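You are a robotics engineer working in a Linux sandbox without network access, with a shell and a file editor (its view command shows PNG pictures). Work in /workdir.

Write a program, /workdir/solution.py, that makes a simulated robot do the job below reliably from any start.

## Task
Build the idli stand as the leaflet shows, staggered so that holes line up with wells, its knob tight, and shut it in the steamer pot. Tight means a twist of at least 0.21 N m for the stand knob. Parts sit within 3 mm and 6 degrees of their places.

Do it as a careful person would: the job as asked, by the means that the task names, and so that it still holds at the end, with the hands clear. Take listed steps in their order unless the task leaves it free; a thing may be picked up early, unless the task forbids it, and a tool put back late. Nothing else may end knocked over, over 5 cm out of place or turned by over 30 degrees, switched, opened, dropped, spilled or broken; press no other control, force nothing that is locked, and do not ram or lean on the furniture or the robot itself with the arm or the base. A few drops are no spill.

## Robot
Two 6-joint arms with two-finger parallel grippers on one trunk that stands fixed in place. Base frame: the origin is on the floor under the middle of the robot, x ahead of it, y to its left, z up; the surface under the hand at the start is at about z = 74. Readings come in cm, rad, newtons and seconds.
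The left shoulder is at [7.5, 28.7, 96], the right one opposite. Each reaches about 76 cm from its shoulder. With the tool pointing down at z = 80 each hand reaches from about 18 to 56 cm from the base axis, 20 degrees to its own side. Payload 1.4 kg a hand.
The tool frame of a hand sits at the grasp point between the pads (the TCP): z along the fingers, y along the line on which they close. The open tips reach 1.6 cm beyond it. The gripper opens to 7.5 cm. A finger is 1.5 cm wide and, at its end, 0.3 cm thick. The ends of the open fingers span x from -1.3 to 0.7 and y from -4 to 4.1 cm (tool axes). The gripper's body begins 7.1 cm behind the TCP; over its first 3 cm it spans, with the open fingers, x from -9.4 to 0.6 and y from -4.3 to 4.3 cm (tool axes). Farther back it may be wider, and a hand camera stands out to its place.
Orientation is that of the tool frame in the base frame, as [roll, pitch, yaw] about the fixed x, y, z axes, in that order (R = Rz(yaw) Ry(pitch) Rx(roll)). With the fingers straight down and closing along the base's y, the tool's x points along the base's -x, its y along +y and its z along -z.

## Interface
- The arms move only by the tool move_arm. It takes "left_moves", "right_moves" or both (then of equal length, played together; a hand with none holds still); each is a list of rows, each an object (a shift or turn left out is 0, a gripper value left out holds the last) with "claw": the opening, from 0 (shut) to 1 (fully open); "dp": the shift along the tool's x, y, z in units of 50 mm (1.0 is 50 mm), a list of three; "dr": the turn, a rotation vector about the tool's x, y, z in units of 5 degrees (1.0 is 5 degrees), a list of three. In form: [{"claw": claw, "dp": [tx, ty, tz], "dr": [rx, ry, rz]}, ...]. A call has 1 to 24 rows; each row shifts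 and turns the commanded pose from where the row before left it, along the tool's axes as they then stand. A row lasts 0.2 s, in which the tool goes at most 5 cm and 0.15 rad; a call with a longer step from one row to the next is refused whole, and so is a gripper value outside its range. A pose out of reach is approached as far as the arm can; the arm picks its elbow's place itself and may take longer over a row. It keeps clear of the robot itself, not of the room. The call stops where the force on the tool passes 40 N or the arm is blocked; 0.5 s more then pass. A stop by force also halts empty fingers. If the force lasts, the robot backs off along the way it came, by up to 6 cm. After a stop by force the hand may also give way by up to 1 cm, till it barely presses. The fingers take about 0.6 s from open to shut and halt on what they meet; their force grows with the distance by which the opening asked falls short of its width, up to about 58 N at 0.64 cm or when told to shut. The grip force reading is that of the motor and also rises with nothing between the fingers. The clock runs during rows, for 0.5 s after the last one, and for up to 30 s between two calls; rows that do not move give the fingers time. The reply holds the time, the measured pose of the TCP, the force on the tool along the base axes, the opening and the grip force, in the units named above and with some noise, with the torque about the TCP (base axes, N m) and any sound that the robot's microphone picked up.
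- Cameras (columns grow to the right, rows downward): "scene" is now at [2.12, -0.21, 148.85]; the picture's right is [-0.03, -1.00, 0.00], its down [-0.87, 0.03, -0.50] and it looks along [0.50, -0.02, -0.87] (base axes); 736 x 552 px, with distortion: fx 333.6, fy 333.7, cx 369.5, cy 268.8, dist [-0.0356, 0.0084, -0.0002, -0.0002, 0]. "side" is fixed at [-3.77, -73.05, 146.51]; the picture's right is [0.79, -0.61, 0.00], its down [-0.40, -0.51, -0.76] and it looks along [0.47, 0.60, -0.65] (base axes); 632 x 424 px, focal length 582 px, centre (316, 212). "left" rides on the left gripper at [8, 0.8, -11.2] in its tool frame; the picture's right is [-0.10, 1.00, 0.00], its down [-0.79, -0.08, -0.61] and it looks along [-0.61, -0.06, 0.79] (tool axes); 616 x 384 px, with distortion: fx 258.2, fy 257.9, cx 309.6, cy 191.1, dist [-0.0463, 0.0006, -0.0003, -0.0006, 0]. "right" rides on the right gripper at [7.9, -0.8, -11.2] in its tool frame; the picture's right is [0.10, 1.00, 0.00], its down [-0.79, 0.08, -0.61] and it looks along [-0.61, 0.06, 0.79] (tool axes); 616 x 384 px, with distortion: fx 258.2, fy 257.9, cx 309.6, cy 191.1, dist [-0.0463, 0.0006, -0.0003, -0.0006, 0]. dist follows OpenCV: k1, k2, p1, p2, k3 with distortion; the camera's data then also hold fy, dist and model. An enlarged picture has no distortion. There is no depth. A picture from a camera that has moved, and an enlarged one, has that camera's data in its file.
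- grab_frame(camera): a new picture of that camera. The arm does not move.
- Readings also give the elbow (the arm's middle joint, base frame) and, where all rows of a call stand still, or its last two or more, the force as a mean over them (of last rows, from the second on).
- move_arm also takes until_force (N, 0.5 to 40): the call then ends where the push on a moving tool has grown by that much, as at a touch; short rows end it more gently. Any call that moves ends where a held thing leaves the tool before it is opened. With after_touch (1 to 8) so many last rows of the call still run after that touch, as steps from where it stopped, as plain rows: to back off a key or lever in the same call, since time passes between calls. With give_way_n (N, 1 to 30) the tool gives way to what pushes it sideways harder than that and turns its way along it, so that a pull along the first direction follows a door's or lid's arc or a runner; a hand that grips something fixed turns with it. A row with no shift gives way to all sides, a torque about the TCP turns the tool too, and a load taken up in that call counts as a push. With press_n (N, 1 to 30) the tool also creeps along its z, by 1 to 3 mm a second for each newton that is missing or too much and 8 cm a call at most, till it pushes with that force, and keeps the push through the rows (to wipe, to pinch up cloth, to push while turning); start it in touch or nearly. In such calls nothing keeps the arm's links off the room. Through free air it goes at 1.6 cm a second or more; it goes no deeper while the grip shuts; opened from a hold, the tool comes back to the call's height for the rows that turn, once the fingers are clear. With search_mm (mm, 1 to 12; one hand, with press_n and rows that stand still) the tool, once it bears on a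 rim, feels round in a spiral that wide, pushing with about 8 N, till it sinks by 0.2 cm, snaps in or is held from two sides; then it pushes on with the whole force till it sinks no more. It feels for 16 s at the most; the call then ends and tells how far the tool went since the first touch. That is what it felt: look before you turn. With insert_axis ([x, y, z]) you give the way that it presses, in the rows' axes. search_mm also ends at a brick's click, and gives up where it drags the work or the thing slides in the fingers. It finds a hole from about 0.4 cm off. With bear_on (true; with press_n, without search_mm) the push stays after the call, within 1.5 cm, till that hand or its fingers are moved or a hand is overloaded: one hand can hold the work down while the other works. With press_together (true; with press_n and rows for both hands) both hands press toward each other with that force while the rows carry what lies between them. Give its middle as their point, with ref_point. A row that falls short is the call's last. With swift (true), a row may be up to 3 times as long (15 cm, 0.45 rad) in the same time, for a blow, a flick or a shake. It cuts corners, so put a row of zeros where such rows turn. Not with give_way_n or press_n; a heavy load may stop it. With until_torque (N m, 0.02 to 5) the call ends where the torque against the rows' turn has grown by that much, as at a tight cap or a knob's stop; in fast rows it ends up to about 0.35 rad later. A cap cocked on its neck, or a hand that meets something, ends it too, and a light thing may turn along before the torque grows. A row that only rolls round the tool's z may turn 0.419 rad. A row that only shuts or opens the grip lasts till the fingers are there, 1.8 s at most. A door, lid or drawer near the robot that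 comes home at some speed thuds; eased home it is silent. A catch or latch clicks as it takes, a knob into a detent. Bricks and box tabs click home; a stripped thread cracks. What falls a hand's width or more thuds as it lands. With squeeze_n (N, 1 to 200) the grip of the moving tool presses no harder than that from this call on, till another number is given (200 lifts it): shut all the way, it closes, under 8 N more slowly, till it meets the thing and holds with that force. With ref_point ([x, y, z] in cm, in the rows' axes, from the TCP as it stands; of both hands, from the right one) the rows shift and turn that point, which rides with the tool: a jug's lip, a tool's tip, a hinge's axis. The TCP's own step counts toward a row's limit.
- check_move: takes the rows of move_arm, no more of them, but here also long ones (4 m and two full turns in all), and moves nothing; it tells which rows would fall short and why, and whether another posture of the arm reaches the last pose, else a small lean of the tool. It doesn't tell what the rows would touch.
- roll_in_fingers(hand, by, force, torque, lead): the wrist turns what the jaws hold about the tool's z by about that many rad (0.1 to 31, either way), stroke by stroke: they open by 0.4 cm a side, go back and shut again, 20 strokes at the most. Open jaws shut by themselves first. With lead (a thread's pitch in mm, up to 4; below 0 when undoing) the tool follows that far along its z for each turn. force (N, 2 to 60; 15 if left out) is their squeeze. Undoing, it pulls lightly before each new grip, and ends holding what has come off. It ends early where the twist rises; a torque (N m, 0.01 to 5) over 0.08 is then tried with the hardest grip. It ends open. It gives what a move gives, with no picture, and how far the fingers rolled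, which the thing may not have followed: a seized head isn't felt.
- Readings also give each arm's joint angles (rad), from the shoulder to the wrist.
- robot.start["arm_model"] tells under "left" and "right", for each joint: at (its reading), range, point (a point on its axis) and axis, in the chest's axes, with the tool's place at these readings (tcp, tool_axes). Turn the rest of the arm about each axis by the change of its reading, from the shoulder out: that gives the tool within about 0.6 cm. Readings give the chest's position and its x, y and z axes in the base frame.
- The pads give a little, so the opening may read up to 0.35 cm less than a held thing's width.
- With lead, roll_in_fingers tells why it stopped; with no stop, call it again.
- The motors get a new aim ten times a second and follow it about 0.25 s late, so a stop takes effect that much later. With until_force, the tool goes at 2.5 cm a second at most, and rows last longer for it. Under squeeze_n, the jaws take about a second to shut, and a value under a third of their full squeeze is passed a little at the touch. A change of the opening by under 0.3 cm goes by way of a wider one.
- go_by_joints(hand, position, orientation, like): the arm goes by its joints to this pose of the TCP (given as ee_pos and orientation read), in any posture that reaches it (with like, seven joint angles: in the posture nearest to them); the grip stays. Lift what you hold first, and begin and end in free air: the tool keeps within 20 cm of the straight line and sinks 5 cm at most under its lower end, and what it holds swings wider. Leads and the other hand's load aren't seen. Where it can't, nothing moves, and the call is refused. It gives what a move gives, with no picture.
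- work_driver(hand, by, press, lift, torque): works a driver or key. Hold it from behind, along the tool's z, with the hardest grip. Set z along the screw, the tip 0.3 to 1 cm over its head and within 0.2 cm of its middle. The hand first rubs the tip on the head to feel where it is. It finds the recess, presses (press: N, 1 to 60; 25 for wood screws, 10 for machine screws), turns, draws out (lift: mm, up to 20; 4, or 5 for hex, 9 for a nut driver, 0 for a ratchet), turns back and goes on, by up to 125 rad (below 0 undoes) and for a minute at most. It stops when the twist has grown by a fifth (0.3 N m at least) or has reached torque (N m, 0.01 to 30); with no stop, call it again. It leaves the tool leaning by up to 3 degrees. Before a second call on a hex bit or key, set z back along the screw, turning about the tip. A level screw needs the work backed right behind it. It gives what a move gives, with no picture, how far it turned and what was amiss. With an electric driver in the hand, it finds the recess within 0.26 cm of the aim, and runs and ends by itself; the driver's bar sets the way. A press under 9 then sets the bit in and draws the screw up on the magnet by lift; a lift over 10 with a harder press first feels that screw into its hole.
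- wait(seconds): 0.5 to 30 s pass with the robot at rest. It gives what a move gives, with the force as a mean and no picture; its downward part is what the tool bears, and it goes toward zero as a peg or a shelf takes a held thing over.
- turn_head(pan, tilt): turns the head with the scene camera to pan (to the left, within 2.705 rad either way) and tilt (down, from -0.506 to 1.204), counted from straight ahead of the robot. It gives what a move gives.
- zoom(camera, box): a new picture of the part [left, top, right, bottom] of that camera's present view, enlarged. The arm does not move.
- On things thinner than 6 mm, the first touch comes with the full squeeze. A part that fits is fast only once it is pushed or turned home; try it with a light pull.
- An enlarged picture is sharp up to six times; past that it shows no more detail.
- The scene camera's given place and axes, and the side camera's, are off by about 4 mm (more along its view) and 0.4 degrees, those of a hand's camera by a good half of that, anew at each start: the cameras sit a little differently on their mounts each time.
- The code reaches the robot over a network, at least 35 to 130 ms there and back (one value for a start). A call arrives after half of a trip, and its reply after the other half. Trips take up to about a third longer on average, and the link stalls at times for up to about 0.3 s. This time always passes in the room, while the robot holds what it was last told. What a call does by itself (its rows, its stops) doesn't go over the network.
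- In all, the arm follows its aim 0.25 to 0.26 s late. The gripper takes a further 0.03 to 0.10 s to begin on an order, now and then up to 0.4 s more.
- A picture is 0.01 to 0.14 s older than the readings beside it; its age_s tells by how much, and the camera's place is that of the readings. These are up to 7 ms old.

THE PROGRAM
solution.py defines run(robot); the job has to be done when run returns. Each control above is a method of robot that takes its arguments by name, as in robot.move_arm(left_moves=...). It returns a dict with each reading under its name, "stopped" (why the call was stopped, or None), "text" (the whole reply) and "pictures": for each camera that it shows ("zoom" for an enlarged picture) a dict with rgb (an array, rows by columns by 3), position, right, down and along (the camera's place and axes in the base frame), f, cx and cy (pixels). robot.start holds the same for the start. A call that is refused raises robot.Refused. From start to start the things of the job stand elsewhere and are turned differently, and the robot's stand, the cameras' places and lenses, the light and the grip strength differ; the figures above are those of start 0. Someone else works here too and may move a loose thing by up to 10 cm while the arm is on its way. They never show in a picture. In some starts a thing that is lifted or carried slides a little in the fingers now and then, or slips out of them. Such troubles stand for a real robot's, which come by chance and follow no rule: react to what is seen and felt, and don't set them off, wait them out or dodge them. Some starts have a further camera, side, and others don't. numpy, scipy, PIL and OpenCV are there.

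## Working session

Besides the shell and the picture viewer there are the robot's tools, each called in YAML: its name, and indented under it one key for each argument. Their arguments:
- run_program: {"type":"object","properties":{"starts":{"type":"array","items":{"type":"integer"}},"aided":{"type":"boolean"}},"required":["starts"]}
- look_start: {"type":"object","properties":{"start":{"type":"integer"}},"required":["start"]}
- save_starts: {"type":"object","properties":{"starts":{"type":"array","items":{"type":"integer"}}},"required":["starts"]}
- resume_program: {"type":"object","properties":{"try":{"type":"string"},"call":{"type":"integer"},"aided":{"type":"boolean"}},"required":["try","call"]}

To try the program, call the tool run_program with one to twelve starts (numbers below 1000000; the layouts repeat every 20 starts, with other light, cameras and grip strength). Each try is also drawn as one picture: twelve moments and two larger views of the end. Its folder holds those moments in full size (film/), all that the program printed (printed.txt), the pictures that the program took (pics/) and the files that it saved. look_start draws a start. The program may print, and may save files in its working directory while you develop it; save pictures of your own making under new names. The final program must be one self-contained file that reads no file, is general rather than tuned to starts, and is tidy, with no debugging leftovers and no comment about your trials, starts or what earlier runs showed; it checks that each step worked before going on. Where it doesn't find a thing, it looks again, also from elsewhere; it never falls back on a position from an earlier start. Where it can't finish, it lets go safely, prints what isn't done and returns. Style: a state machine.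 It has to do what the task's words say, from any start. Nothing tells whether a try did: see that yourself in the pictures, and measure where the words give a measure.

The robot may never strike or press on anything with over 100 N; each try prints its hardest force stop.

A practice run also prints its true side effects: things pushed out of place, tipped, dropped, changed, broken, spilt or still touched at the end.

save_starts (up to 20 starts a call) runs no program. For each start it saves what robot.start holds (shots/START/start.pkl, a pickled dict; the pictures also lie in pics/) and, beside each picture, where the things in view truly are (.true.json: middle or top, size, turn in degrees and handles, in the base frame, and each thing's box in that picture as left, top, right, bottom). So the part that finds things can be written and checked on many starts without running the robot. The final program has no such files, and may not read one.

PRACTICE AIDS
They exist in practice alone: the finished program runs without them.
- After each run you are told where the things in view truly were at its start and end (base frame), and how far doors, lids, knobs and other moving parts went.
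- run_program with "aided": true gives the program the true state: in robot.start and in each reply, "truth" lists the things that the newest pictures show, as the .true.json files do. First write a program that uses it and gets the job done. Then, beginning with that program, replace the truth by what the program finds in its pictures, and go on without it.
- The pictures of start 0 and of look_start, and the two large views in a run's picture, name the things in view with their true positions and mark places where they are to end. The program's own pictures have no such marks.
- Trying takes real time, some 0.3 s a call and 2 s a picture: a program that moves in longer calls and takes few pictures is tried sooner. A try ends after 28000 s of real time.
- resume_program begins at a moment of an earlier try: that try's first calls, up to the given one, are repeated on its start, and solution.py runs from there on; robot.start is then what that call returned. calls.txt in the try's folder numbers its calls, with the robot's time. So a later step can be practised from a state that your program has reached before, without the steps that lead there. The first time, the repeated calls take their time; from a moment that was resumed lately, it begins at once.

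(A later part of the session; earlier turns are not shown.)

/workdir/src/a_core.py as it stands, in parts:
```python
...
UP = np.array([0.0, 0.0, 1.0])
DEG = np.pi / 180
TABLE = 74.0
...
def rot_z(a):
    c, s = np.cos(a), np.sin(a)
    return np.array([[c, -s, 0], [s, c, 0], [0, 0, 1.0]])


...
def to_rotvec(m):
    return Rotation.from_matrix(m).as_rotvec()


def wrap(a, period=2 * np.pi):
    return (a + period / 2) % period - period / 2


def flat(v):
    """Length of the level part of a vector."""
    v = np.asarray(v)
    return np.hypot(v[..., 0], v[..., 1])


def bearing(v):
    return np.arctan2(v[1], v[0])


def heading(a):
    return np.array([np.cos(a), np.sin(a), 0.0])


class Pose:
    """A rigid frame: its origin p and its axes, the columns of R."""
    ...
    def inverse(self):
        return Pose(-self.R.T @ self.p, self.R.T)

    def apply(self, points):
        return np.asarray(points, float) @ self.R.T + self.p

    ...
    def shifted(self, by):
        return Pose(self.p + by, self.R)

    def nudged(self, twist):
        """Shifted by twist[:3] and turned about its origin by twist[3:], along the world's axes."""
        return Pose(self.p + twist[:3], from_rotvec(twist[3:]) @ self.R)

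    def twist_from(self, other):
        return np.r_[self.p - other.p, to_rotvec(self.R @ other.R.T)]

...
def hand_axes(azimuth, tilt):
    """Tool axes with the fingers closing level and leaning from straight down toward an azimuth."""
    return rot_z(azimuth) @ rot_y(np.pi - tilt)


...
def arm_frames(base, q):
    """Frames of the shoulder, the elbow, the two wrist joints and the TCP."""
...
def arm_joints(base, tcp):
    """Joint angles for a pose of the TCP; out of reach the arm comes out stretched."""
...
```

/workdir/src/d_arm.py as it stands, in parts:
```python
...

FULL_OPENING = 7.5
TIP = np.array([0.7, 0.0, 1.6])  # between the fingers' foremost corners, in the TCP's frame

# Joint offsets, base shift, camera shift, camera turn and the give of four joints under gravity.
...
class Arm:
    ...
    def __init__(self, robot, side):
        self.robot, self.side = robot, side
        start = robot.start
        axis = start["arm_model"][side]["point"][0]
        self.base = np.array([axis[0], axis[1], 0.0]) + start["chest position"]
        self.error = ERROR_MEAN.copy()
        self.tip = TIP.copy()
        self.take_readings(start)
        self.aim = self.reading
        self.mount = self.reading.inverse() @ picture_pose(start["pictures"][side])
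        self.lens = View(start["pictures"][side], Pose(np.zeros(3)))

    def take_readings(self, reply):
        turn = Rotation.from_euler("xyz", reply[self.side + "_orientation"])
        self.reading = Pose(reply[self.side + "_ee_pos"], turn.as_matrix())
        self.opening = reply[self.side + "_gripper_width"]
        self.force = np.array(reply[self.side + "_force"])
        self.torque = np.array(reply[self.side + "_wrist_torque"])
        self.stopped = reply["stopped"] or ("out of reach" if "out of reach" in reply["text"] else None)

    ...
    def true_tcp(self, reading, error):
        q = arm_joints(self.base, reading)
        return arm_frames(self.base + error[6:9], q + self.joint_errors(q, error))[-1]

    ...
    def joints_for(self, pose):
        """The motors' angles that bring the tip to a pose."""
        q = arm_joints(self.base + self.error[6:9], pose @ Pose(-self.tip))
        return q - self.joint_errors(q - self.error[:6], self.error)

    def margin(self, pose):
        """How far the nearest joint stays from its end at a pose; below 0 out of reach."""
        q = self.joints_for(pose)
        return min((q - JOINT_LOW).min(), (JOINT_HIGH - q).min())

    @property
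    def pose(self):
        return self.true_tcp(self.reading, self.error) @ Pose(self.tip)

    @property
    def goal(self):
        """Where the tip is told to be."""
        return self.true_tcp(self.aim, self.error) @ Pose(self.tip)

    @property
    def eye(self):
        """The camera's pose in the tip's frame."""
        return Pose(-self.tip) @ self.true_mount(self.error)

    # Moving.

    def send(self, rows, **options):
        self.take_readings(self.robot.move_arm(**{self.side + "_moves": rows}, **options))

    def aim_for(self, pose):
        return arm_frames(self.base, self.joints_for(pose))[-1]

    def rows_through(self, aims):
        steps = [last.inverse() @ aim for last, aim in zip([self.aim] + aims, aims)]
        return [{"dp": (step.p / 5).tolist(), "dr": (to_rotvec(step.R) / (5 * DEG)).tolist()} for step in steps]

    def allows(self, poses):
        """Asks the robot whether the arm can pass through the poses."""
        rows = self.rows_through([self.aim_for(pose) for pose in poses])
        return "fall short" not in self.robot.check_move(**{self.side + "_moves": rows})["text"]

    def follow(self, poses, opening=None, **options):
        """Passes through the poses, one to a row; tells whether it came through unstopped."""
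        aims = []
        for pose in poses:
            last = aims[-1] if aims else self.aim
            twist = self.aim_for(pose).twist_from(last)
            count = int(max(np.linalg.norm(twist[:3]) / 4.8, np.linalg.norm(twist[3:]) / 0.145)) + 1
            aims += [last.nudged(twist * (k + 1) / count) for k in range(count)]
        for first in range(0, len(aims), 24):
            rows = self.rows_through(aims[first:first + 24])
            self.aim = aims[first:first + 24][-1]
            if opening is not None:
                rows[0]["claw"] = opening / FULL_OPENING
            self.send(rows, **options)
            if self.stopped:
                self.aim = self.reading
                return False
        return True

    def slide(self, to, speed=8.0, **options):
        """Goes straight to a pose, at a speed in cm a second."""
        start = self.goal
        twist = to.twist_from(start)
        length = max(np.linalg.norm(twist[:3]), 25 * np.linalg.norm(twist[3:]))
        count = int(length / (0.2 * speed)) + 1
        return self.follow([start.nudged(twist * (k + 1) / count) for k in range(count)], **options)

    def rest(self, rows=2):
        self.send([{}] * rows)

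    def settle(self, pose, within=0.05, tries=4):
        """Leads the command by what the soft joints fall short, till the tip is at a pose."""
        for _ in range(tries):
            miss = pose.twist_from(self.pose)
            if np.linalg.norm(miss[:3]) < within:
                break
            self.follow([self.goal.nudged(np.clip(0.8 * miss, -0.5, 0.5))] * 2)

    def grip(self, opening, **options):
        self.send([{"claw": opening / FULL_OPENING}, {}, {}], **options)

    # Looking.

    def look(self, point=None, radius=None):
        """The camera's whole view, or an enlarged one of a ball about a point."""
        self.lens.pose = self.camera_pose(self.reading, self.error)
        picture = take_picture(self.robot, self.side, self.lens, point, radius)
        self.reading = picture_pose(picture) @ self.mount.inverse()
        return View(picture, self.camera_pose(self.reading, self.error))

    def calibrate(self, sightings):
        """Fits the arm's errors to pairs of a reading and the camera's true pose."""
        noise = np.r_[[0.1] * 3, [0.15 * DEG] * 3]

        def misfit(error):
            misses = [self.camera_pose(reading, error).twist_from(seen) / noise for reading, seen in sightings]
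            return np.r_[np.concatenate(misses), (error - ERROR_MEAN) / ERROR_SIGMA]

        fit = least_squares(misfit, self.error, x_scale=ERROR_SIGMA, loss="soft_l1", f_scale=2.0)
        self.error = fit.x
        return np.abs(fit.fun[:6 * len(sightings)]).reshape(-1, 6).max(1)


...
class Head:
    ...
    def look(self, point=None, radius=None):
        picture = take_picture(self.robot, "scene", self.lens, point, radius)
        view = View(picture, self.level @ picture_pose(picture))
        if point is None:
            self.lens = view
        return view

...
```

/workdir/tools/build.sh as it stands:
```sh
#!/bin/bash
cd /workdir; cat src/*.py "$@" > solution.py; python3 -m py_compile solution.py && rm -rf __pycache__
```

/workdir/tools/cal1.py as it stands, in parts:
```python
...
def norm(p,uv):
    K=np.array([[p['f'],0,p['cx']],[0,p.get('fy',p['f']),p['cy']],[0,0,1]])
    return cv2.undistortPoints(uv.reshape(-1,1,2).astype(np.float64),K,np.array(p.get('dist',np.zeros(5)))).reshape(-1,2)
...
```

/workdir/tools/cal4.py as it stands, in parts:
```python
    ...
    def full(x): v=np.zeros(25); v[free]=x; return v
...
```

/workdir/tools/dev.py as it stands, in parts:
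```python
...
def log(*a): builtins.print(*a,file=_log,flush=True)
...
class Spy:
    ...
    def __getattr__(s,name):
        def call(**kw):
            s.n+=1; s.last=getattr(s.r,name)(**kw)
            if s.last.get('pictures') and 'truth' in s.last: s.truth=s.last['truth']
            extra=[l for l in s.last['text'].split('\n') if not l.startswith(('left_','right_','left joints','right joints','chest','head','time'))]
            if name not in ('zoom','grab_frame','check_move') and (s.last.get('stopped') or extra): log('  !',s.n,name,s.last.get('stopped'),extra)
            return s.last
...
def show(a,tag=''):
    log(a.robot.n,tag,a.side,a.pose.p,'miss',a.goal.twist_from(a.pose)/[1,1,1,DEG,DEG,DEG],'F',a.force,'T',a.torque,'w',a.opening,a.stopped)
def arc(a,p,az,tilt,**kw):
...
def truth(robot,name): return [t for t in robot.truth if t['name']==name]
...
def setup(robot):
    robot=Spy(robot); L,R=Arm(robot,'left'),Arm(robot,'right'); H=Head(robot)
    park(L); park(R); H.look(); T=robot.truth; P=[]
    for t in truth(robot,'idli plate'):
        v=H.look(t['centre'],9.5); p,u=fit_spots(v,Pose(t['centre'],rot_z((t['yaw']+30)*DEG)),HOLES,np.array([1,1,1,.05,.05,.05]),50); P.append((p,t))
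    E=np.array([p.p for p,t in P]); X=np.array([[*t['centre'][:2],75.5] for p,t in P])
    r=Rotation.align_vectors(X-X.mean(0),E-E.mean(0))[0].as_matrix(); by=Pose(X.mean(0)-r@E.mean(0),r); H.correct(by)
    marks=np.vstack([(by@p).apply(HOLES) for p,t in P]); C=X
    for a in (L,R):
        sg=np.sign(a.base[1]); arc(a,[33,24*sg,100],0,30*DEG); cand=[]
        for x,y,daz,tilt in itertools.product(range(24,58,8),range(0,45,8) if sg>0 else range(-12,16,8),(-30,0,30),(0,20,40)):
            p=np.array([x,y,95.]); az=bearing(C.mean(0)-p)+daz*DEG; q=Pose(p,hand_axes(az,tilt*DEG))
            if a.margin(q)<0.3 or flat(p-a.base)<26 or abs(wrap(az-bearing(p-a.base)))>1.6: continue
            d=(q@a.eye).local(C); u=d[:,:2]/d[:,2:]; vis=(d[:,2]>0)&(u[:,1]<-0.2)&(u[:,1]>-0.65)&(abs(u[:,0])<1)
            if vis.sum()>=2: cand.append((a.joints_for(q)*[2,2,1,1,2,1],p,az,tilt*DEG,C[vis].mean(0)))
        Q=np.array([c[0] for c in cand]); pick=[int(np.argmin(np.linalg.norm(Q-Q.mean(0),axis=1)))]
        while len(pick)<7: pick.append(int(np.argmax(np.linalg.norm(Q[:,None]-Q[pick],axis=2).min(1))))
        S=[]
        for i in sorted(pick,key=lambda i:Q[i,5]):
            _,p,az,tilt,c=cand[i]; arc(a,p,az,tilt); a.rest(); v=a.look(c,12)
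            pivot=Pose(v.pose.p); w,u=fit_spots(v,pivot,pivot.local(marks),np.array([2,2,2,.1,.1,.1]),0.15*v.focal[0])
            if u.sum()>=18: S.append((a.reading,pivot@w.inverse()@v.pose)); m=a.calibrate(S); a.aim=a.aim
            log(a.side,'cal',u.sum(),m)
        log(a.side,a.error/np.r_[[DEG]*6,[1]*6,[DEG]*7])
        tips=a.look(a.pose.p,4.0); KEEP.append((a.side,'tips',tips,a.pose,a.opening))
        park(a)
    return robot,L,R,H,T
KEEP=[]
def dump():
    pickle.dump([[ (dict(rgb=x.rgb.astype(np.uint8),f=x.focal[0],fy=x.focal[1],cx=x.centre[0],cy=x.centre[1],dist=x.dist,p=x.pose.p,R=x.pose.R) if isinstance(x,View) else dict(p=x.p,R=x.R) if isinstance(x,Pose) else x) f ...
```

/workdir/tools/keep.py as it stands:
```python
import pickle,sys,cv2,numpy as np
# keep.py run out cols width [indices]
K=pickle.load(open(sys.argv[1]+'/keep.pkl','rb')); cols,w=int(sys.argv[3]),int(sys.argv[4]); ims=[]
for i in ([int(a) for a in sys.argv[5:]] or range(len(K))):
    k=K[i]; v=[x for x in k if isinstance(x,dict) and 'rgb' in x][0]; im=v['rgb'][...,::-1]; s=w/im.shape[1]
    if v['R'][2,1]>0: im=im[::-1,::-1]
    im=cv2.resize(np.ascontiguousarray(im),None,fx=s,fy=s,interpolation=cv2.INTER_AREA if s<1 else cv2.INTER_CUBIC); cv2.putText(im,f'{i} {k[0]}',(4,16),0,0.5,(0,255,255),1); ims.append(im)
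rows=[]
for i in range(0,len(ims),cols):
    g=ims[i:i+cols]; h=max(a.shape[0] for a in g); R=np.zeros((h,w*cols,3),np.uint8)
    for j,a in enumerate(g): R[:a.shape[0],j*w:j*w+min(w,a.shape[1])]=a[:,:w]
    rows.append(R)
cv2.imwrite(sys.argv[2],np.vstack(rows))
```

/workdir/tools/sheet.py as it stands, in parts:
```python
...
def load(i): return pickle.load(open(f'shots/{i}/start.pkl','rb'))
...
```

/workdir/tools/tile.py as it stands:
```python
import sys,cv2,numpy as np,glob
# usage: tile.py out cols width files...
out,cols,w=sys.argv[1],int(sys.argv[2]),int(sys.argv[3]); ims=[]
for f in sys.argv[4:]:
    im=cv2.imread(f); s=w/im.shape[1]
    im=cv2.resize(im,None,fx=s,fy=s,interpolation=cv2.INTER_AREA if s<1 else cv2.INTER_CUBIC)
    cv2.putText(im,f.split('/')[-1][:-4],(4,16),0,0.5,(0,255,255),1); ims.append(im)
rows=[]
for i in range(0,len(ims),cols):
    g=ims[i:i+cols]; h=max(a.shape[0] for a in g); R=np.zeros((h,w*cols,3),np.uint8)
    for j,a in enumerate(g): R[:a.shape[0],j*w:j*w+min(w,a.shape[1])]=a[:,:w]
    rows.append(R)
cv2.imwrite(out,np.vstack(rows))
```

```bash
cd /workdir && grep -v ' cal ' runs/009_start4/log.txt | cut -c1-230 | head -64; python3 tools/keep.py runs/009_start4 v/a.png 5 384 $(seq 2 21)
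```

```text
left [-0.06 -0.18  0.2   0.77 -0.77  1.23  0.31 -0.34 -0.13  0.48  0.09 -0.24 -0.17 -0.6  -0.01  0.06  0.11  0.36  0.25]
right [ 0.75 -0.45 -0.3  -0.9   2.98  0.1  -0.49  0.22 -0.08 -0.38  0.1   0.26  0.07 -0.01 -0.02  0.31  0.17  0.35 -0.  ]
62 lid at right [ 32.92 -40.35  79.99] miss [-0.07  0.04 -0.14  0.01  0.36 -0.23] F [-0.9 -0.8  0.6] T [0.02 0.04 0.03] w 5.5 None
64 lid shut right [ 32.84 -40.38  79.86] miss [ 0.    0.07 -0.    0.15  0.12 -0.1 ] F [ 0.  -0.2  2. ] T [0.05 0.02 0.04] w 3.08 None
65 lid up2 right [ 32.35 -40.11  81.33] miss [ 0.49 -0.2   0.52 -0.32 -1.08  0.02] F [ 4.2 -2.9 -3.7] T [-0.01 -0.06  0.03] w 3.08 None
67 lid up right [ 32.61 -40.13  93.4 ] miss [ 0.23 -0.18  0.6  -0.44 -1.23  0.06] F [ 0.  -0.5 -2.3] T [ 0.04 -0.06  0.03] w 3.08 None
[([33.0, -40.1, 91.4], -90.0, 1, [87.2, 95.5])]
77 lid down right [ 49.78 -50.54  80.68] miss [ 0.5  -0.05  0.29 -0.37 -1.04  0.23] F [-0.4  0.2 -1. ] T [0.01 0.02 0.02] w 3.08 None
78 open right [ 49.8  -50.49  80.67] miss [ 0.48 -0.1   0.3  -0.37 -1.04  0.17] F [-0.4 -0.2 -1.4] T [0.05 0.04 0.01] w 5.5 None
[([50.1, -50.4, 77.8], -94.0, 0, [74.0, 81.7])] [([56.1, -3.7, 75.0], -36.0, 0, [74.0, 76.0]), ([33.6, -5.7, 75.0], 133.0, 0, [74.0, 76.0]), ([27.9, -31.3, 75.0], -114.0, 0, [74.0, 76.0]), ([30.0, -39.1, 75.0], 87.0, 0, [74.0, 76.
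  ! 86 move_arm stopped in row 2 (right hand): the arm was blocked (hand on something outside); the commanded pose is now the measured one ['stops so far: 1', 'stopped in row 2 (right hand): the arm was blocked (hand on something 
  ! 87 move_arm None ['stops so far: 1']
  ! 88 move_arm None ['stops so far: 1']
  ! 89 move_arm None ['stops so far: 1']
  ! 90 move_arm None ['stops so far: 1']
  ! 91 move_arm None ['stops so far: 1']
  ! 92 move_arm None ['stops so far: 1']
  ! 93 move_arm None ['stops so far: 1']
  ! 94 move_arm None ['stops so far: 1']
94 spacer0 at right [56.33 -3.69 86.83] miss [-1.34 -0.39 -5.61 -1.58  4.41  0.46] F [-4.8 -1.3 20.4] T [-1.73  2.47 -0.17] w 3.11 None
  ! 96 move_arm None ['stops so far: 1']
96 spacer0 shut right [56.29 -3.65 86.77] miss [-1.3  -0.43 -5.56 -1.5   4.25  0.34] F [-2.5 -0.4 21.7] T [-1.78  2.6  -0.09] w 0.0 None
  ! 97 move_arm None ['stops so far: 1']
97 spacer0 up2 right [56.28 -3.65 86.85] miss [-1.29 -0.43 -3.64 -1.45  4.16  0.34] F [-4.7 -1.2 10.5] T [-1.03  1.38 -0.11] w 0.0 None
  ! 98 move_arm None ['stops so far: 1']
  ! 99 move_arm None ['stops so far: 1']
99 spacer0 up right [55.17 -4.03 92.64] miss [-0.18 -0.04  1.36  0.11 -0.36  0.08] F [-0.9  0.4 -1.2] T [-0.03 -0.04 -0.02] w 0.0 None
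  ! 101 move_arm None ['stops so far: 1']
  ! 102 move_arm None ['stops so far: 1']
  ! 103 move_arm None ['stops so far: 1']
  ! 104 move_arm None ['stops so far: 1']
  ! 105 move_arm None ['stops so far: 1']
spacer0 over [([33.6, -5.7, 75.0], 133.0, 0, [74.0, 76.0])]
  ! 108 move_arm None ['stops so far: 1']
108 spacer0 in right [44.07 -4.86 89.6 ] miss [-0.12 -0.09  0.47 -0.64 -0.14 -0.26] F [0.9 0.4 2.2] T [-0.07  0.1   0.02] w 0.0 None
  ! 109 move_arm None ['stops so far: 1']
109 spacer0 low 3.4 right [44.29 -4.69 79.87] miss [-0.34 -0.26  0.37 -0.65 -0.12 -0.26] F [ 0.8 -0.5  1. ] T [-0.02  0.06  0.02] w 0.0 None
  ! 110 move_arm None ['stops so far: 1']
110 open right [44.18 -4.74 79.76] miss [-0.24 -0.22  0.48 -0.49 -0.07 -0.21] F [0.6 0.2 0.2] T [0.   0.04 0.02] w 1.19 None
  ! 111 move_arm None ['stops so far: 1']
  ! 112 move_arm None ['stops so far: 1']
  ! 113 move_arm None ['stops so far: 1']
spacer0 on [([33.6, -5.7, 75.0], 133.0, 0, [74.0, 76.0])] [([43.2, -11.9, 82.1], -89.0, 0, [74.0, 90.3])]
  ! 116 move_arm None ['stops so far: 1']
  ! 117 move_arm None ['stops so far: 1']
  ! 118 move_arm None ['stops so far: 1']
  ! 119 move_arm None ['stops so far: 1']
  ! 120 move_arm None ['stops so far: 1']
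  ! 121 move_arm None ['stops so far: 1']
  ! 122 move_arm None ['stops so far: 1']
  ! 123 move_arm None ['stops so far: 1']
  ! 124 move_arm None ['stops so far: 1']
  ! 125 move_arm None ['stops so far: 1']
  ! 126 move_arm None ['stops so far: 1']
126 plate0 at left [49.07 13.9  75.73] miss [-0.13 -0.12 -0.19 -0.13  0.32  0.38] F [ 1.  -0.8  0.2] T [0.03 0.05 0.05] w 3.13 None
  ! 128 move_arm None ['stops so far: 1']
128 plate0 shut left [49.11 13.84 75.75] miss [-0.17 -0.06 -0.21  0.01  0.51  0.35] F [-1.4 -1.6  0.3] T [ 0.02 -0.07  0.05] w 1.64 None
  ! 129 move_arm None ['stops so far: 1']
129 plate0 up2 left [48.2  14.09 76.67] miss [ 0.74 -0.31  0.87 -0.73 -1.71  0.58] F [ 1.7 -0.5 -4.7] T [-0.03 -0.09  0.  ] w 1.64 None
  ! 130 move_arm None ['stops so far: 1']
  ! 131 move_arm None ['stops so far: 1']
131 plate0 up left [48.51 14.03 92.98] miss [ 0.43 -0.25  1.02 -0.66 -1.76  0.55] F [-1.3  0.  -2.9] T [-0.04 -0.03 -0.01] w 1.64 None
daz 0.0
  ! 133 move_arm None ['stops so far: 1']
```

View /workdir/v/a.png

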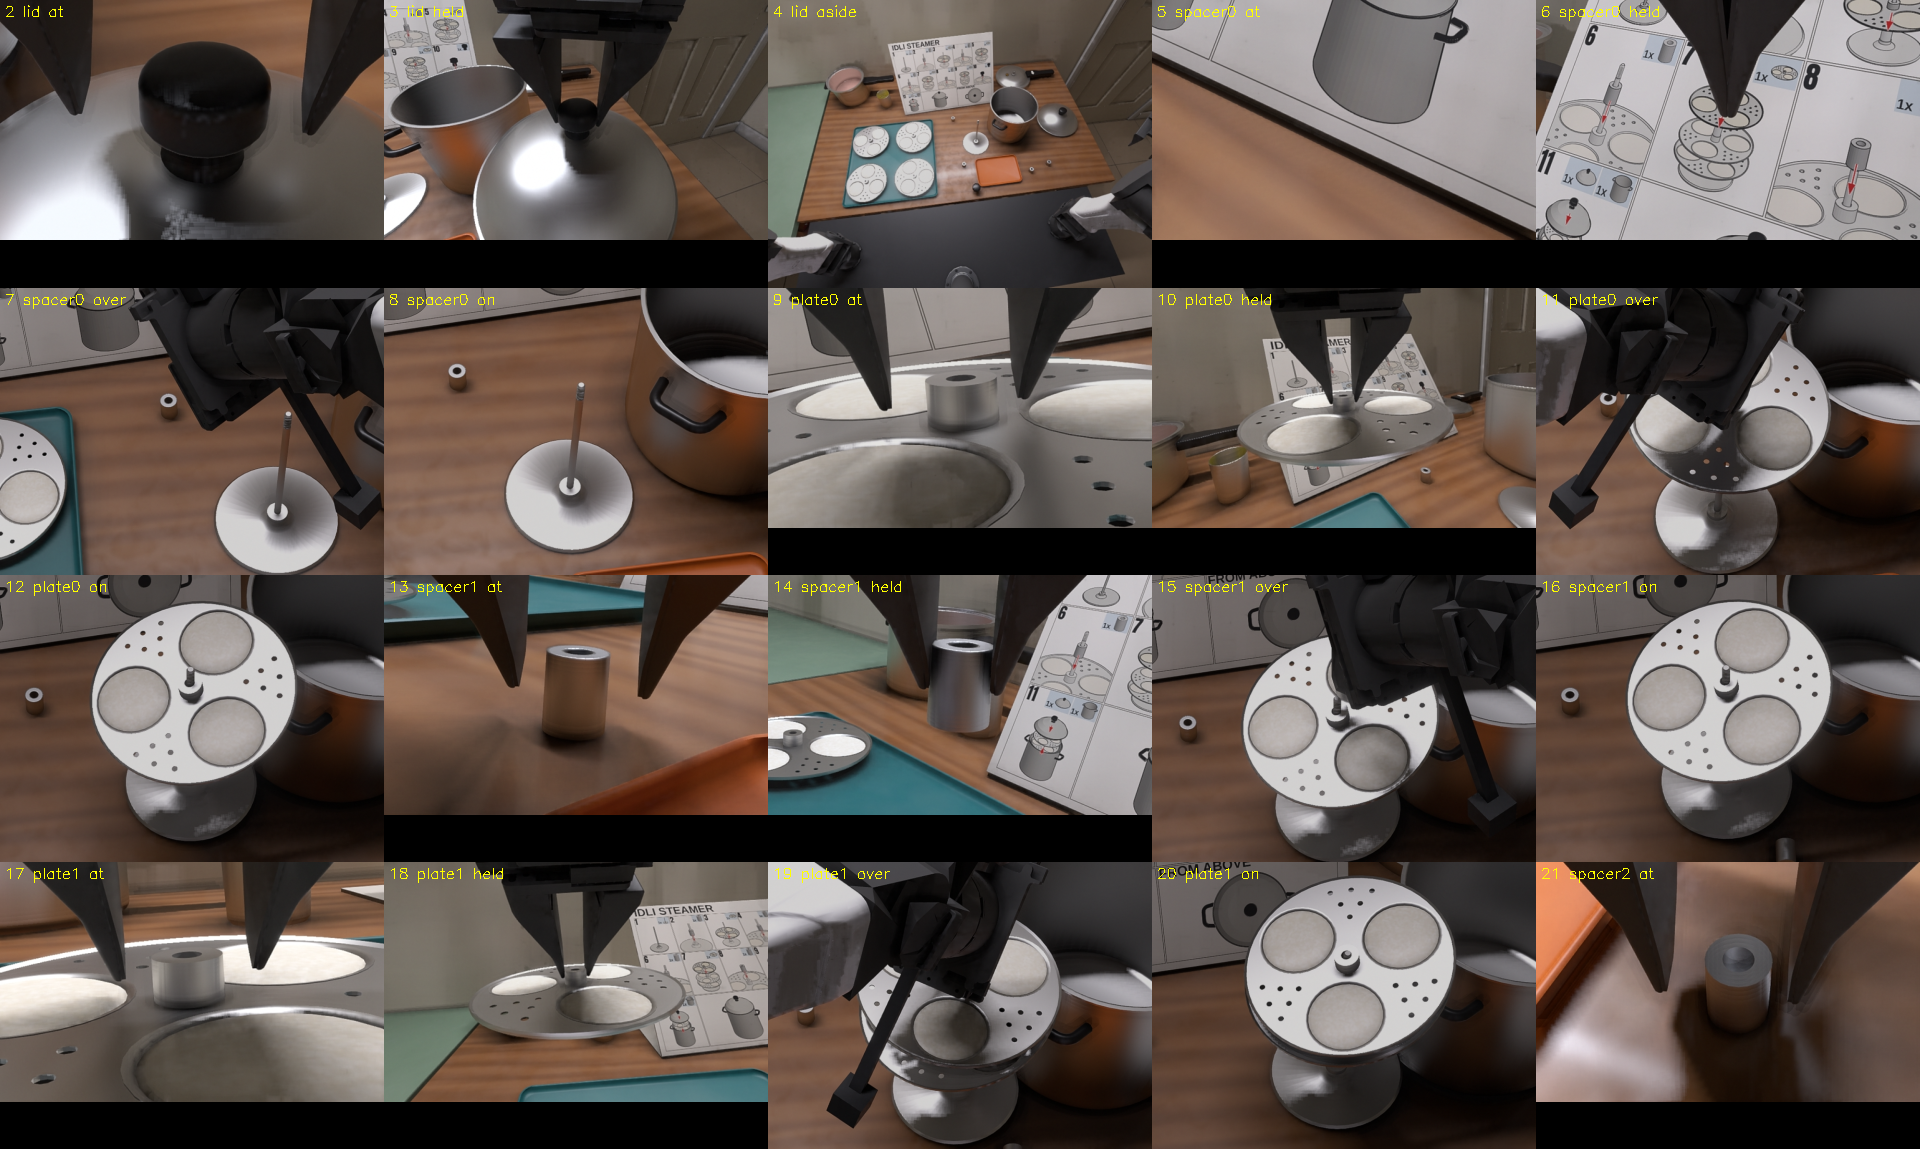

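```bash
cd /workdir; ls runs/009_start4/pics | grep -v json | head -40 | tr '\n' ' '; sed -n 50,80p runs/009_start4/calls.txt | cut -c1-120; cat runs/009_start4/printed.txt | head
```

```text
000_left.png 000_right.png 000_scene.png 000_side.png 006_scene.png 007_zoom.png 008_zoom.png 009_zoom.png 010_zoom.png 015_zoom.png 018_zoom.png 022_zoom.png 025_zoom.png 029_zoom.png 032_zoom.png 036_zoom.png 037_zoom.png 043_zoom.png 047_zoom.png 050_zoom.png 054_zoom.png 057_zoom.png 061_zoom.png 064_zoom.png 065_zoom.png 074_zoom.png 080_zoom.png 081_scene.png 096_scene.png 097_scene.png 098_scene.png 112_zoom.png 118_zoom.png 125_scene.png 126_zoom.png 135_scene.png 136_zoom.png 150_zoom.png 155_zoom.png 162_scene.png 50 54.1 s move_arm
51 55.1 s move_arm
52 55.2 s zoom
53 57.0 s move_arm
54 58.0 s move_arm
55 58.1 s zoom
56 58.3 s zoom
57 61.1 s move_arm
58 63.5 s move_arm
59 65.9 s move_arm
60 67.5 s move_arm
61 68.5 s move_arm
62 70.0 s move_arm
63 70.0 s zoom
64 71.8 s move_arm
65 73.0 s move_arm
66 75.1 s move_arm
67 76.1 s move_arm
68 76.2 s zoom
69 76.2 s grab_frame
70 78.1 s move_arm
71 79.9 s move_arm
72 81.1 s move_arm
73 82.1 s move_arm
74 83.1 s move_arm
75 84.1 s move_arm
76 85.1 s move_arm
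77 87.3 s move_arm
78 88.7 s move_arm
79 90.9 s move_arm
80 93.3 s move_arm
```

```bash
cd /workdir && P=runs/009_start4/pics; python3 tools/tile.py v/a.png 3 520 $P/006_scene.png $P/081_scene.png $P/096_scene.png $P/061_zoom.png $P/064_zoom.png $P/065_zoom.png
```

```text
(no output)
```

View /workdir/v/a.png

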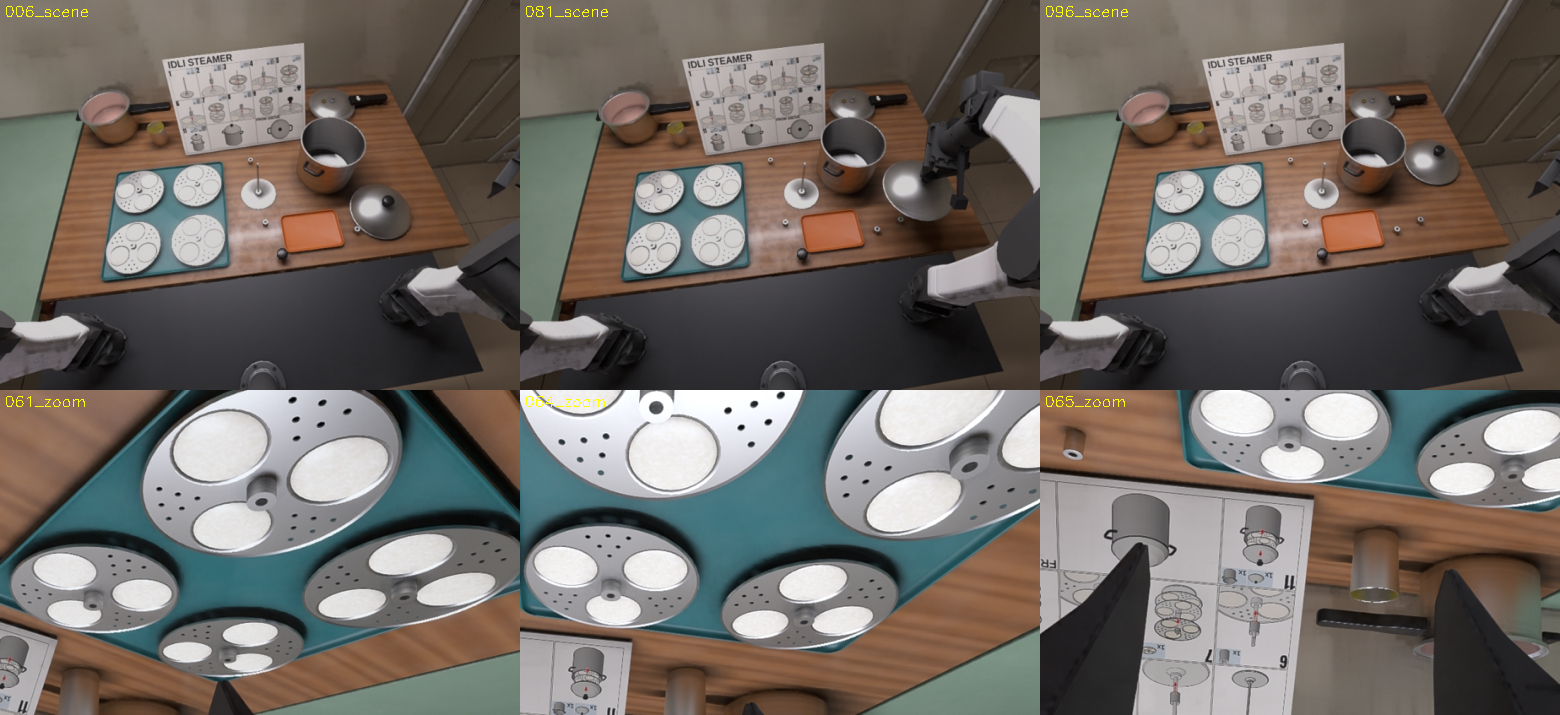

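```bash
cd /workdir && python3 - <<'E'
s=open('src/d_arm.py').read()
a=s.index('    @property\n    def goal(self):'); b=s.index('    @property\n    def eye(self):')
s=s[:a]+s[b:]
a=s.index('    # Moving.'); b=s.index('    # Looking.')
s=s[:a]+'''    # Moving.

    def aim_for(self, pose):
        """The command for a pose, led by as much as the soft joints give under the load."""
        q = self.joints_for(pose.nudged(self.trim))
        shoulder, elbow, pitch, wrist, tcp = arm_frames(self.base, q)
        hinges = [(shoulder, 1), (elbow, 1), (pitch, 1), (pitch, 0), (wrist, 2)]
        lift = [np.cross(frame.R[:, axis], tcp.apply(self.tip) - frame.p)[2] for frame, axis in hinges]
        return arm_frames(self.base, q + self.weight * np.r_[0, lift] / STIFFNESS)[-1]

    def rows_through(self, aims):
        steps = [last.inverse() @ aim for last, aim in zip([self.aim] + aims, aims)]
        return [{"dp": (step.p / 5).tolist(), "dr": (to_rotvec(step.R) / (5 * DEG)).tolist()} for step in steps]

    def allows(self, poses):
        """Asks the robot whether the arm can pass through the poses."""
        rows = self.rows_through([self.aim_for(pose) for pose in poses])
        return "fall short" not in self.robot.check_move(**{self.side + "_moves": rows})["text"]

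    def send(self, rows, **options):
        self.take_readings(self.robot.move_arm(**{self.side + "_moves": rows}, **options))
        if self.stopped:
            self.aim, self.goal, self.trim = self.reading, self.pose, np.zeros(6)
        return not self.stopped

    def follow(self, poses, opening=None, **options):
        """Passes through the poses, one to a row; tells whether it came through unstopped."""
        aims = []
        for pose in poses:
            last = aims[-1] if aims else self.aim
            twist = self.aim_for(pose).twist_from(last)
            count = int(max(np.linalg.norm(twist[:3]) / 4.8, np.linalg.norm(twist[3:]) / 0.145)) + 1
            aims += [last.nudged(twist * (k + 1) / count) for k in range(count)]
        self.goal = poses[-1]
        for first in range(0, len(aims), 24):
            rows = self.rows_through(aims[first:first + 24])
            self.aim = aims[first:first + 24][-1]
            if opening is not None:
                rows[0]["claw"] = opening / FULL_OPENING
            if not self.send(rows, **options):
                return False
        return True

    def slide(self, to, speed=8.0, **options):
        """Goes straight to a pose, at a speed in cm a second."""
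        twist = to.twist_from(self.goal)
        length = max(np.linalg.norm(twist[:3]), 25 * np.linalg.norm(twist[3:]))
        count = int(length / (0.2 * speed)) + 1
        return self.follow([self.goal.nudged(twist * (k + 1) / count) for k in range(count)], **options)

    @property
    def lag(self):
        """The twist from where the tip is to where it should be."""
        return self.goal.twist_from(self.pose)

    def settle(self, within=0.05, tries=4):
        """In free air, leads the command by what the joints fall short, till the tip is at its goal."""
        for _ in range(tries):
            if np.linalg.norm(self.lag[:3]) < within:
                break
            self.trim = self.trim + np.clip(0.8 * self.lag, -1.5, 1.5)
            self.follow([self.goal] * 2)

    def bear(self, weight, steps=4):
        """Takes up a weight in newtons where the hand is; below 0 it presses down."""
        for self.weight in np.linspace(self.weight, weight, steps + 1)[1:]:
            self.follow([self.goal])

    def rest(self, rows=2):
        self.send([{}] * rows)

    def grip(self, opening, **options):
        self.send([{"claw": min(opening / FULL_OPENING, 1.0)}, {}, {}], **options)

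'''+s[b:]
s=s.replace('''        self.aim = self.reading
        self.mount''','''        self.aim, self.goal = self.reading, self.pose
        self.trim = np.zeros(6)
        self.weight = 0.0
        self.mount''')
s=s.replace('''        self.error = fit.x
''','''        self.error = fit.x
        self.goal = self.true_tcp(self.aim, self.error) @ Pose(self.tip)
''')
s=s.replace('''FULL_OPENING = 7.5
''','''FULL_OPENING = 7.5
STIFFNESS = np.array([8000, 8000, 8000, 4000, 1000, 1000])  # N cm to the rad
''')
open('src/d_arm.py','w').write(s)
E
cat > src/c_things.py <<'E'
# ---------------------------------------------------------------- the things

def ring(radius, z, count=12):
    angles = np.arange(count) * 2 * np.pi / count
    return np.column_stack([radius * np.cos(angles), radius * np.sin(angles), np.full(count, float(z))])


class Kind:
    """A round part. Heights count from its foot, a plate's from the top of its sheet.

    body lists (radius, top) of upright cylinders that enclose it, hull the (radius, height) of
    rings that lead when it is carried. The fingers' tips take it at grip, where it is width thick.
    """

    def __init__(self, name, body, hull=(), grip=0.0, width=0.0, squeeze=0.0, weight=0.0):
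        self.name, self.body, self.grip, self.width = name, body, grip, width
        self.squeeze, self.weight = squeeze, weight
        self.hull = np.vstack([np.zeros((0, 3))] + [ring(r, z, 20 if r > 2 else 4) for r, z in hull])
        self.radius = body[0][0]
        self.opening = width + 1.5


ROD_TOP = 16.3
COLLAR_TOP = 1.6
SPACER_HEIGHT = 2.0
HUB_TOP = 1.2
HUB_FOOT = -0.2
PLATE_FOOT = -1.1
KNOB_HEIGHT = 3.3
POT_RIM = 15.5
LID_TOP = 7.7

SPACER = Kind("spacer", [(0.8, SPACER_HEIGHT)], [(0.8, 0)], 0.8, 1.6, 30, 0.2)
PLATE = Kind("plate", [(7.65, 0.2), (0.9, HUB_TOP)], [(7.65, -0.3), (6.0, PLATE_FOOT)], 0.3, 1.8, 50, 2.3)
KNOB = Kind("knob", [(1.5, KNOB_HEIGHT)], [(1.0, 0)], 2.1, 3.0, 40, 0.2)
STAND = Kind("stand", [(5.6, 1.0), (1.0, COLLAR_TOP), (0.9, ROD_TOP)], [(5.6, 0)], ROD_TOP - 1.0, 0.6, 58, 2.0)
LID = Kind("lid", [(9.1, 1.6), (7.5, 3.2), (5.0, 4.7), (1.7, LID_TOP + 0.3)], [(9.1, 0)], 6.0, 3.2, 50, 1.6)
POT = Kind("pot", [(9.1, POT_RIM), (12.0, POT_RIM - 1.5)])


class Thing:
    def __init__(self, kind, pose):
        self.kind, self.pose = kind, pose

    @property
    def p(self):
        return self.pose.p

    def cylinders(self):
        return [(self.p[0], self.p[1], radius, self.p[2] + top) for radius, top in self.kind.body]


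E
cat > src/e_plan.py <<'E'
# ---------------------------------------------------------------- planning

PLATFORM_FRONT, PLATFORM_TOP = 16.5, 90.0
ROD_ROOM = 7.8  # from the fingers' tip to the gripper's body
TILTS = np.array([-14, -4, 6, 16, 25, 33, 40, 47]) * DEG
SWINGS = np.arange(-120, 121, 12) * DEG


def hand_balls(opening):
    """The hand as balls (x, y, z, radius) in the frame of the fingers' tip."""
    balls = []
    for depth in (0.2, 1.0, 2.0, 3.3, 5.0, 6.8, 8.7):
        radius = 0.15 + 0.11 * depth
        for x in np.linspace(-radius, radius - 1.0 - depth, 2 + int(depth / 2)):
            balls += [(x, side * (opening / 2 + radius), -depth, radius) for side in (-1, 1)]
    balls += [(x, y, -10.2, 1.7) for x in (-1.4, -3.8, -6.2, -8.6) for y in (-2.9, 0, 2.9)]
    balls += [(x, 0, -13.6, 1.3) for x in (-0.5, 1.5, 3.5, 5.5)]
    return np.array(balls + [(7.9, 0, -13.6, 2.2), (-5.1, 0, -14.5, 3.6), (-5.1, 0, -18.2, 4.5)])


def grasp_pose(point, azimuth, tilt):
    """The tip's pose that brings the pads round an upright axis, reaching down to a point on it."""
    back = 0.55 * (np.cos(tilt) - np.sin(tilt))
    return Pose(point - back * heading(azimuth) + max(-np.sin(tilt) - 0.1, 0) * UP, hand_axes(azimuth, tilt))


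def stance(arm, pose):
    """A pose as reach, bearing and height from the arm's base, swing against that bearing and tilt."""
    offset = pose.p - arm.base
    azimuth = bearing(pose.R[:, 1]) - np.pi / 2
    return np.array([flat(offset), bearing(offset), pose.p[2], wrap(azimuth - bearing(offset)),
                     np.arctan2(pose.R[:, 2] @ heading(azimuth), -pose.R[2, 2])])


def pose_at(arm, reach, direction, height, swing, tilt):
    return Pose(np.r_[(arm.base + reach * heading(direction))[:2], height], hand_axes(direction + swing, tilt))


class Room:
    """What stands in the way: upright cylinders (x, y, radius, top) and, behind them, a leaning wall."""

    def __init__(self, cylinders, back):
        self.cylinders = np.array(list(cylinders) + [(6, y, 8.0, 101) for y in (-30, 30)], float)
        self.back = back

    def gap(self, points, radii=0.0):
        """The least distance from the balls to anything."""
        out = flat(points[:, None, :2] - self.cylinders[:, :2]) - self.cylinders[:, 2]
        over = points[:, None, 2] - self.cylinders[:, 3]
        platform = np.column_stack([points[:, 0] - PLATFORM_FRONT, points[:, 2] - PLATFORM_TOP])
        out, over = np.c_[out, platform[:, 0]], np.c_[over, platform[:, 1]]
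        gaps = np.where((out > 0) & (over > 0), np.hypot(out, over), np.maximum(out, over)).min(1)
        wall = self.back + 0.3 * (points[:, 2] - TABLE) - points[:, 0]
        return (np.minimum(gaps, wall) - radii).min()

    def clearance(self, arm, pose, balls, load=None):
        """The least gap of the arm at a pose and of its load, points in the tip's frame."""
        _, elbow, pitch, _, _ = arm_frames(arm.base + arm.error[6:9], arm_joints(arm.base, pose @ Pose(-TIP)))
        points = np.vstack([pose.apply(balls[:, :3]), np.linspace(pitch.p, elbow.p, 5)[:3]])
        radii = np.r_[balls[:, 3], 5.5, 4.5, 4.5]
        bulky = radii > 1.2
        floor = (points[bulky, 2] - radii[bulky]).min() - TABLE - 0.8
        gap = min(floor, self.gap(points, radii))
        return gap if load is None else min(gap, self.gap(pose.apply(load)))

    def cost(self, arm, poses, balls, load=None):
        """How awkward the worst of the poses is; infinite where one can't be taken."""
        margin = min(arm.margin(pose) for pose in poses)
        if margin < 0.06:
            return np.inf
        gap = min(self.clearance(arm, pose, balls, load) for pose in poses)
        if gap < 0.15:
            return np.inf
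        return 6 * max(0.35 - margin, 0) + 1.5 * max(1.6 - gap, 0) ** 2 + 0.25 * stance(arm, poses[0])[3] ** 2

    def route(self, arm, start, end, balls, load=None, speed=20.0):
        """Poses, one to a row, that lead clear of everything from one pose to another, or None."""
        first, last = stance(arm, start), stance(arm, end)
        needed = [min(self.clearance(arm, pose, balls, load) - 0.1, 2.0) for pose in (start, end)]
        lowest = max(first[2], last[2])
        for height in [lowest] + [z for z in (87, 94, 98, 103, 108, 112) if z > lowest]:
            for inward in (0, 3, 7):
                corners = [first, first.copy(), last.copy(), last]
                for corner in corners[1:3]:
                    corner[2] = height
                    corner[0] += np.clip(42 - corner[0], -inward, inward)
                path = []
                for a, b in zip(corners, corners[1:]):
                    count = int(np.ceil(np.linalg.norm((b - a) * [1, 40, 1, 15, 25]) / 1.5))
                    path += [pose_at(arm, *(a + (b - a) * (k + 1) / count)) for k in range(count)]
                if all(arm.margin(pose) > 0.02 and self.clearance(arm, pose, balls, load) > min(
                        2.0, *(gap + 0.15 * flat(pose.p - tip.p) for gap, tip in zip(needed, (start, end))))
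                       for pose in path[:-1]):
                    return paced(path[:-1] + [end], start, speed)
        return None


def paced(path, start, speed):
    """Thins a path of small steps out to rows, starting and ending gently."""
    path = [start] + path
    steps = np.array([b.twist_from(a) for a, b in zip(path, path[1:])])
    lengths = np.maximum(np.linalg.norm(steps[:, :3], axis=1), 25 * np.linalg.norm(steps[:, 3:], axis=1))
    marks = np.r_[0, np.cumsum(lengths + 1e-6)]
    rows, done = [], 0.0
    while done < marks[-1]:
        done = min(done + min(0.2 * speed, 0.8 + 0.7 * done, 0.8 + 0.4 * (marks[-1] - done)), marks[-1])
        k = min(np.searchsorted(marks, done) - 1, len(steps) - 1)
        rows.append(path[k].nudged(steps[k] * (done - marks[k]) / (marks[k + 1] - marks[k])))
    return rows


E
cat > tools/e8.py <<'E'
def run(robot):
    try: go(robot)
    finally: dump()
NAMES={'idli stand':STAND,'spacer sleeve':SPACER,'idli plate':PLATE,'stand knob':KNOB,'steamer lid':LID,'steamer pot':POT}
def things(robot,H):
    H.look(); out=[]
    for t in robot.truth:
        k=NAMES.get(t['name'])
        if k: out.append(Thing(k,Pose([*t['centre'][:2],t['foot_top_z'][1]-HUB_TOP if k is PLATE else t['foot_top_z'][0]],rot_z(t['yaw']*DEG))))
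    return out
def room(TH,*without): return Room([c for t in TH if t not in without for c in t.cylinders()],[t for t in TH if t.kind is POT][0].p[0]+12)
def travel(a,rm,end,w,load=None,speed=20,**kw):
    a.trim=np.zeros(6); path=rm.route(a,a.goal,end,hand_balls(w),load,speed); assert path,'no route'; assert a.follow(path,**kw),a.stopped
def best_az(rm,arms,tilts,points,w,fn=None):
    c=[]
    for a in arms:
        for t in tilts:
            for s in SWINGS:
                az=bearing(points[0]-a.base)+s; c.append((rm.cost(a,[grasp_pose(p,az,t) for p in points],hand_balls(w)),a.side,t,az))
    return sorted(x for x in c if x[0]<99)
def go(robot):
    robot,L,R,H,T=setup(robot); A={'left':L,'right':R}
    def brief(n,f=lambda t:True): return [(t['centre'],t['yaw'],t['tilt'],t['foot_top_z']) for t in truth(robot,n) if f(t)]
    def pick(a,th,az,t,TH,tag,grip=None,weight=None):
        k=th.kind; g=grasp_pose(th.p+(grip or k.grip)*UP,az,t); travel(a,room(TH),g.shifted(3*UP),k.opening,opening=k.opening); a.settle(); a.slide(g,4); a.settle(); show(a,tag+' at'); KEEP.append((tag+' at',a.look(g.p,3),a.pose))
        a.grip(0,squeeze_n=k.squeeze); show(a,tag+' shut'); held=a.pose.inverse()@th.pose; a.bear(weight or k.weight,2); show(a,'borne'); a.slide(g.shifted(3*UP),4); show(a,tag+' up'); KEEP.append((tag+' held',a.look(a.pose.p,9 if k in(PLATE,LID,STAND) else 3),a.pose)); return held
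    def home(a,TH):
        a.weight=0; sg=np.sign(a.base[1]); travel(a,room(TH),Pose([20,52*sg,100],hand_axes(sg*50*DEG,20*DEG)),a.opening,speed=24)
    seat=TABLE+COLLAR_TOP; yaw=None
    for k in [SPACER,PLATE]*4+[KNOB]:
        TH=things(robot,H); st=[t for t in TH if t.kind is STAND][0]; S=st.p; on=[t for t in TH if flat(t.p-S)<1]; c=[]
        foot=HUB_FOOT if k is PLATE else 0; over=S+(ROD_TOP+1-foot+k.grip)*UP; tipseat=seat-foot+k.grip
        for th in [t for t in TH if t.kind is k and t not in on]:
            for c1,side,t,az in best_az(room(TH,th),[L,R],TILTS,[th.p+k.grip*UP,th.p+(3+k.grip)*UP],k.opening):
                a=A[side]; low=max(tipseat,TABLE+ROD_TOP-ROD_ROOM/np.cos(t)+0.5); b=bearing(S-a.base)
                az1=b if k is not PLATE or yaw is None else b+wrap(yaw+60*DEG-th.pose.yaw+az-b,120*DEG)
                c2=room(TH,th,st).cost(a,[grasp_pose(over+UP,az1,t),grasp_pose(np.r_[S[:2],low],az1,t)],hand_balls(k.opening))
                c.append((c1+c2+(low-tipseat)+(3*abs(t-16*DEG) if k is KNOB else 0),len(c),th,a,t,az,az1,low))
        cost,_,th,a,t,az,az1,low=min(c); tag='%s%.0f'%(k.name,seat); log(tag,th.p,a.side,'cost',cost,'tilt',t/DEG,'swing',(az-bearing(th.p-a.base))/DEG,(az1-bearing(S-a.base))/DEG,'drop',low-tipseat)
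        held=pick(a,th,az,t,TH,tag); g=grasp_pose(over,az1,t); travel(a,room(TH,th),g.shifted(1.2*UP),k.width,held.apply(k.hull),speed=12); show(a,'arrived'); a.slide(g,4); a.settle()
        h=[t for t in things(robot,H) if t.kind is k and t.p[2]>89.5]; log('over',[x.p-S for x in h])
        if h: a.slide(g.shifted(np.r_[(S-h[0].p)[:2],0])); a.settle()
        KEEP.append((tag+' over',a.look(g.p-UP,3),a.pose))
        if k is KNOB: break
        a.slide(a.goal.shifted(-2.5*UP),2); show(a,'in'); a.slide(a.goal.shifted((low-a.pose.p[2])*UP),4); show(a,'low')
        a.grip(k.opening); show(a,'open'); a.weight=0; a.slide(a.goal.shifted((93-a.goal.p[2])*UP),8); home(a,[t for t in TH if t is not th])
        h=[t for t in things(robot,H) if t.kind is k and flat(t.p-S)<1]; h=max(h,key=lambda t:t.p[2]); near=lambda t:flat(np.array(t['centre'])-S)<1
        log(tag,'ON',brief('idli plate',near),brief('spacer sleeve',near),brief('idli stand')); KEEP.append((tag+' on',H.look(S+10*UP,11)))
        seat=h.p[2]+(HUB_TOP if k is PLATE else SPACER_HEIGHT)
        if k is PLATE: yaw=h.pose.yaw
    for i in range(8):
        a.slide(a.goal.shifted(-0.4*UP),2); show(a,'knob down'); H.look(); log(brief('stand knob'))
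        if a.lag[2]<-0.7: break
    KEEP.append(('knob on',a.look(a.pose.p-UP,3),a.pose)); a.rest()
    pickle.dump(dict(n=robot.n,S=S,side=a.side,level=(H.level.p,H.level.R),arms={x.side:(x.error,x.aim.p,x.aim.R,x.goal.p,x.goal.R,x.trim,x.weight) for x in (L,R)}),open('state.pkl','wb'))
E
sed -i 's/; a.aim=a.aim//; s/a.goal.twist_from(a.pose)/a.lag/' tools/dev.py; sed -i "s/'head','time'))/'head','time','stops so far'))/" tools/dev.py
tools/build.sh tools/dev.py tools/e8.py
```

```text
(no output)
```

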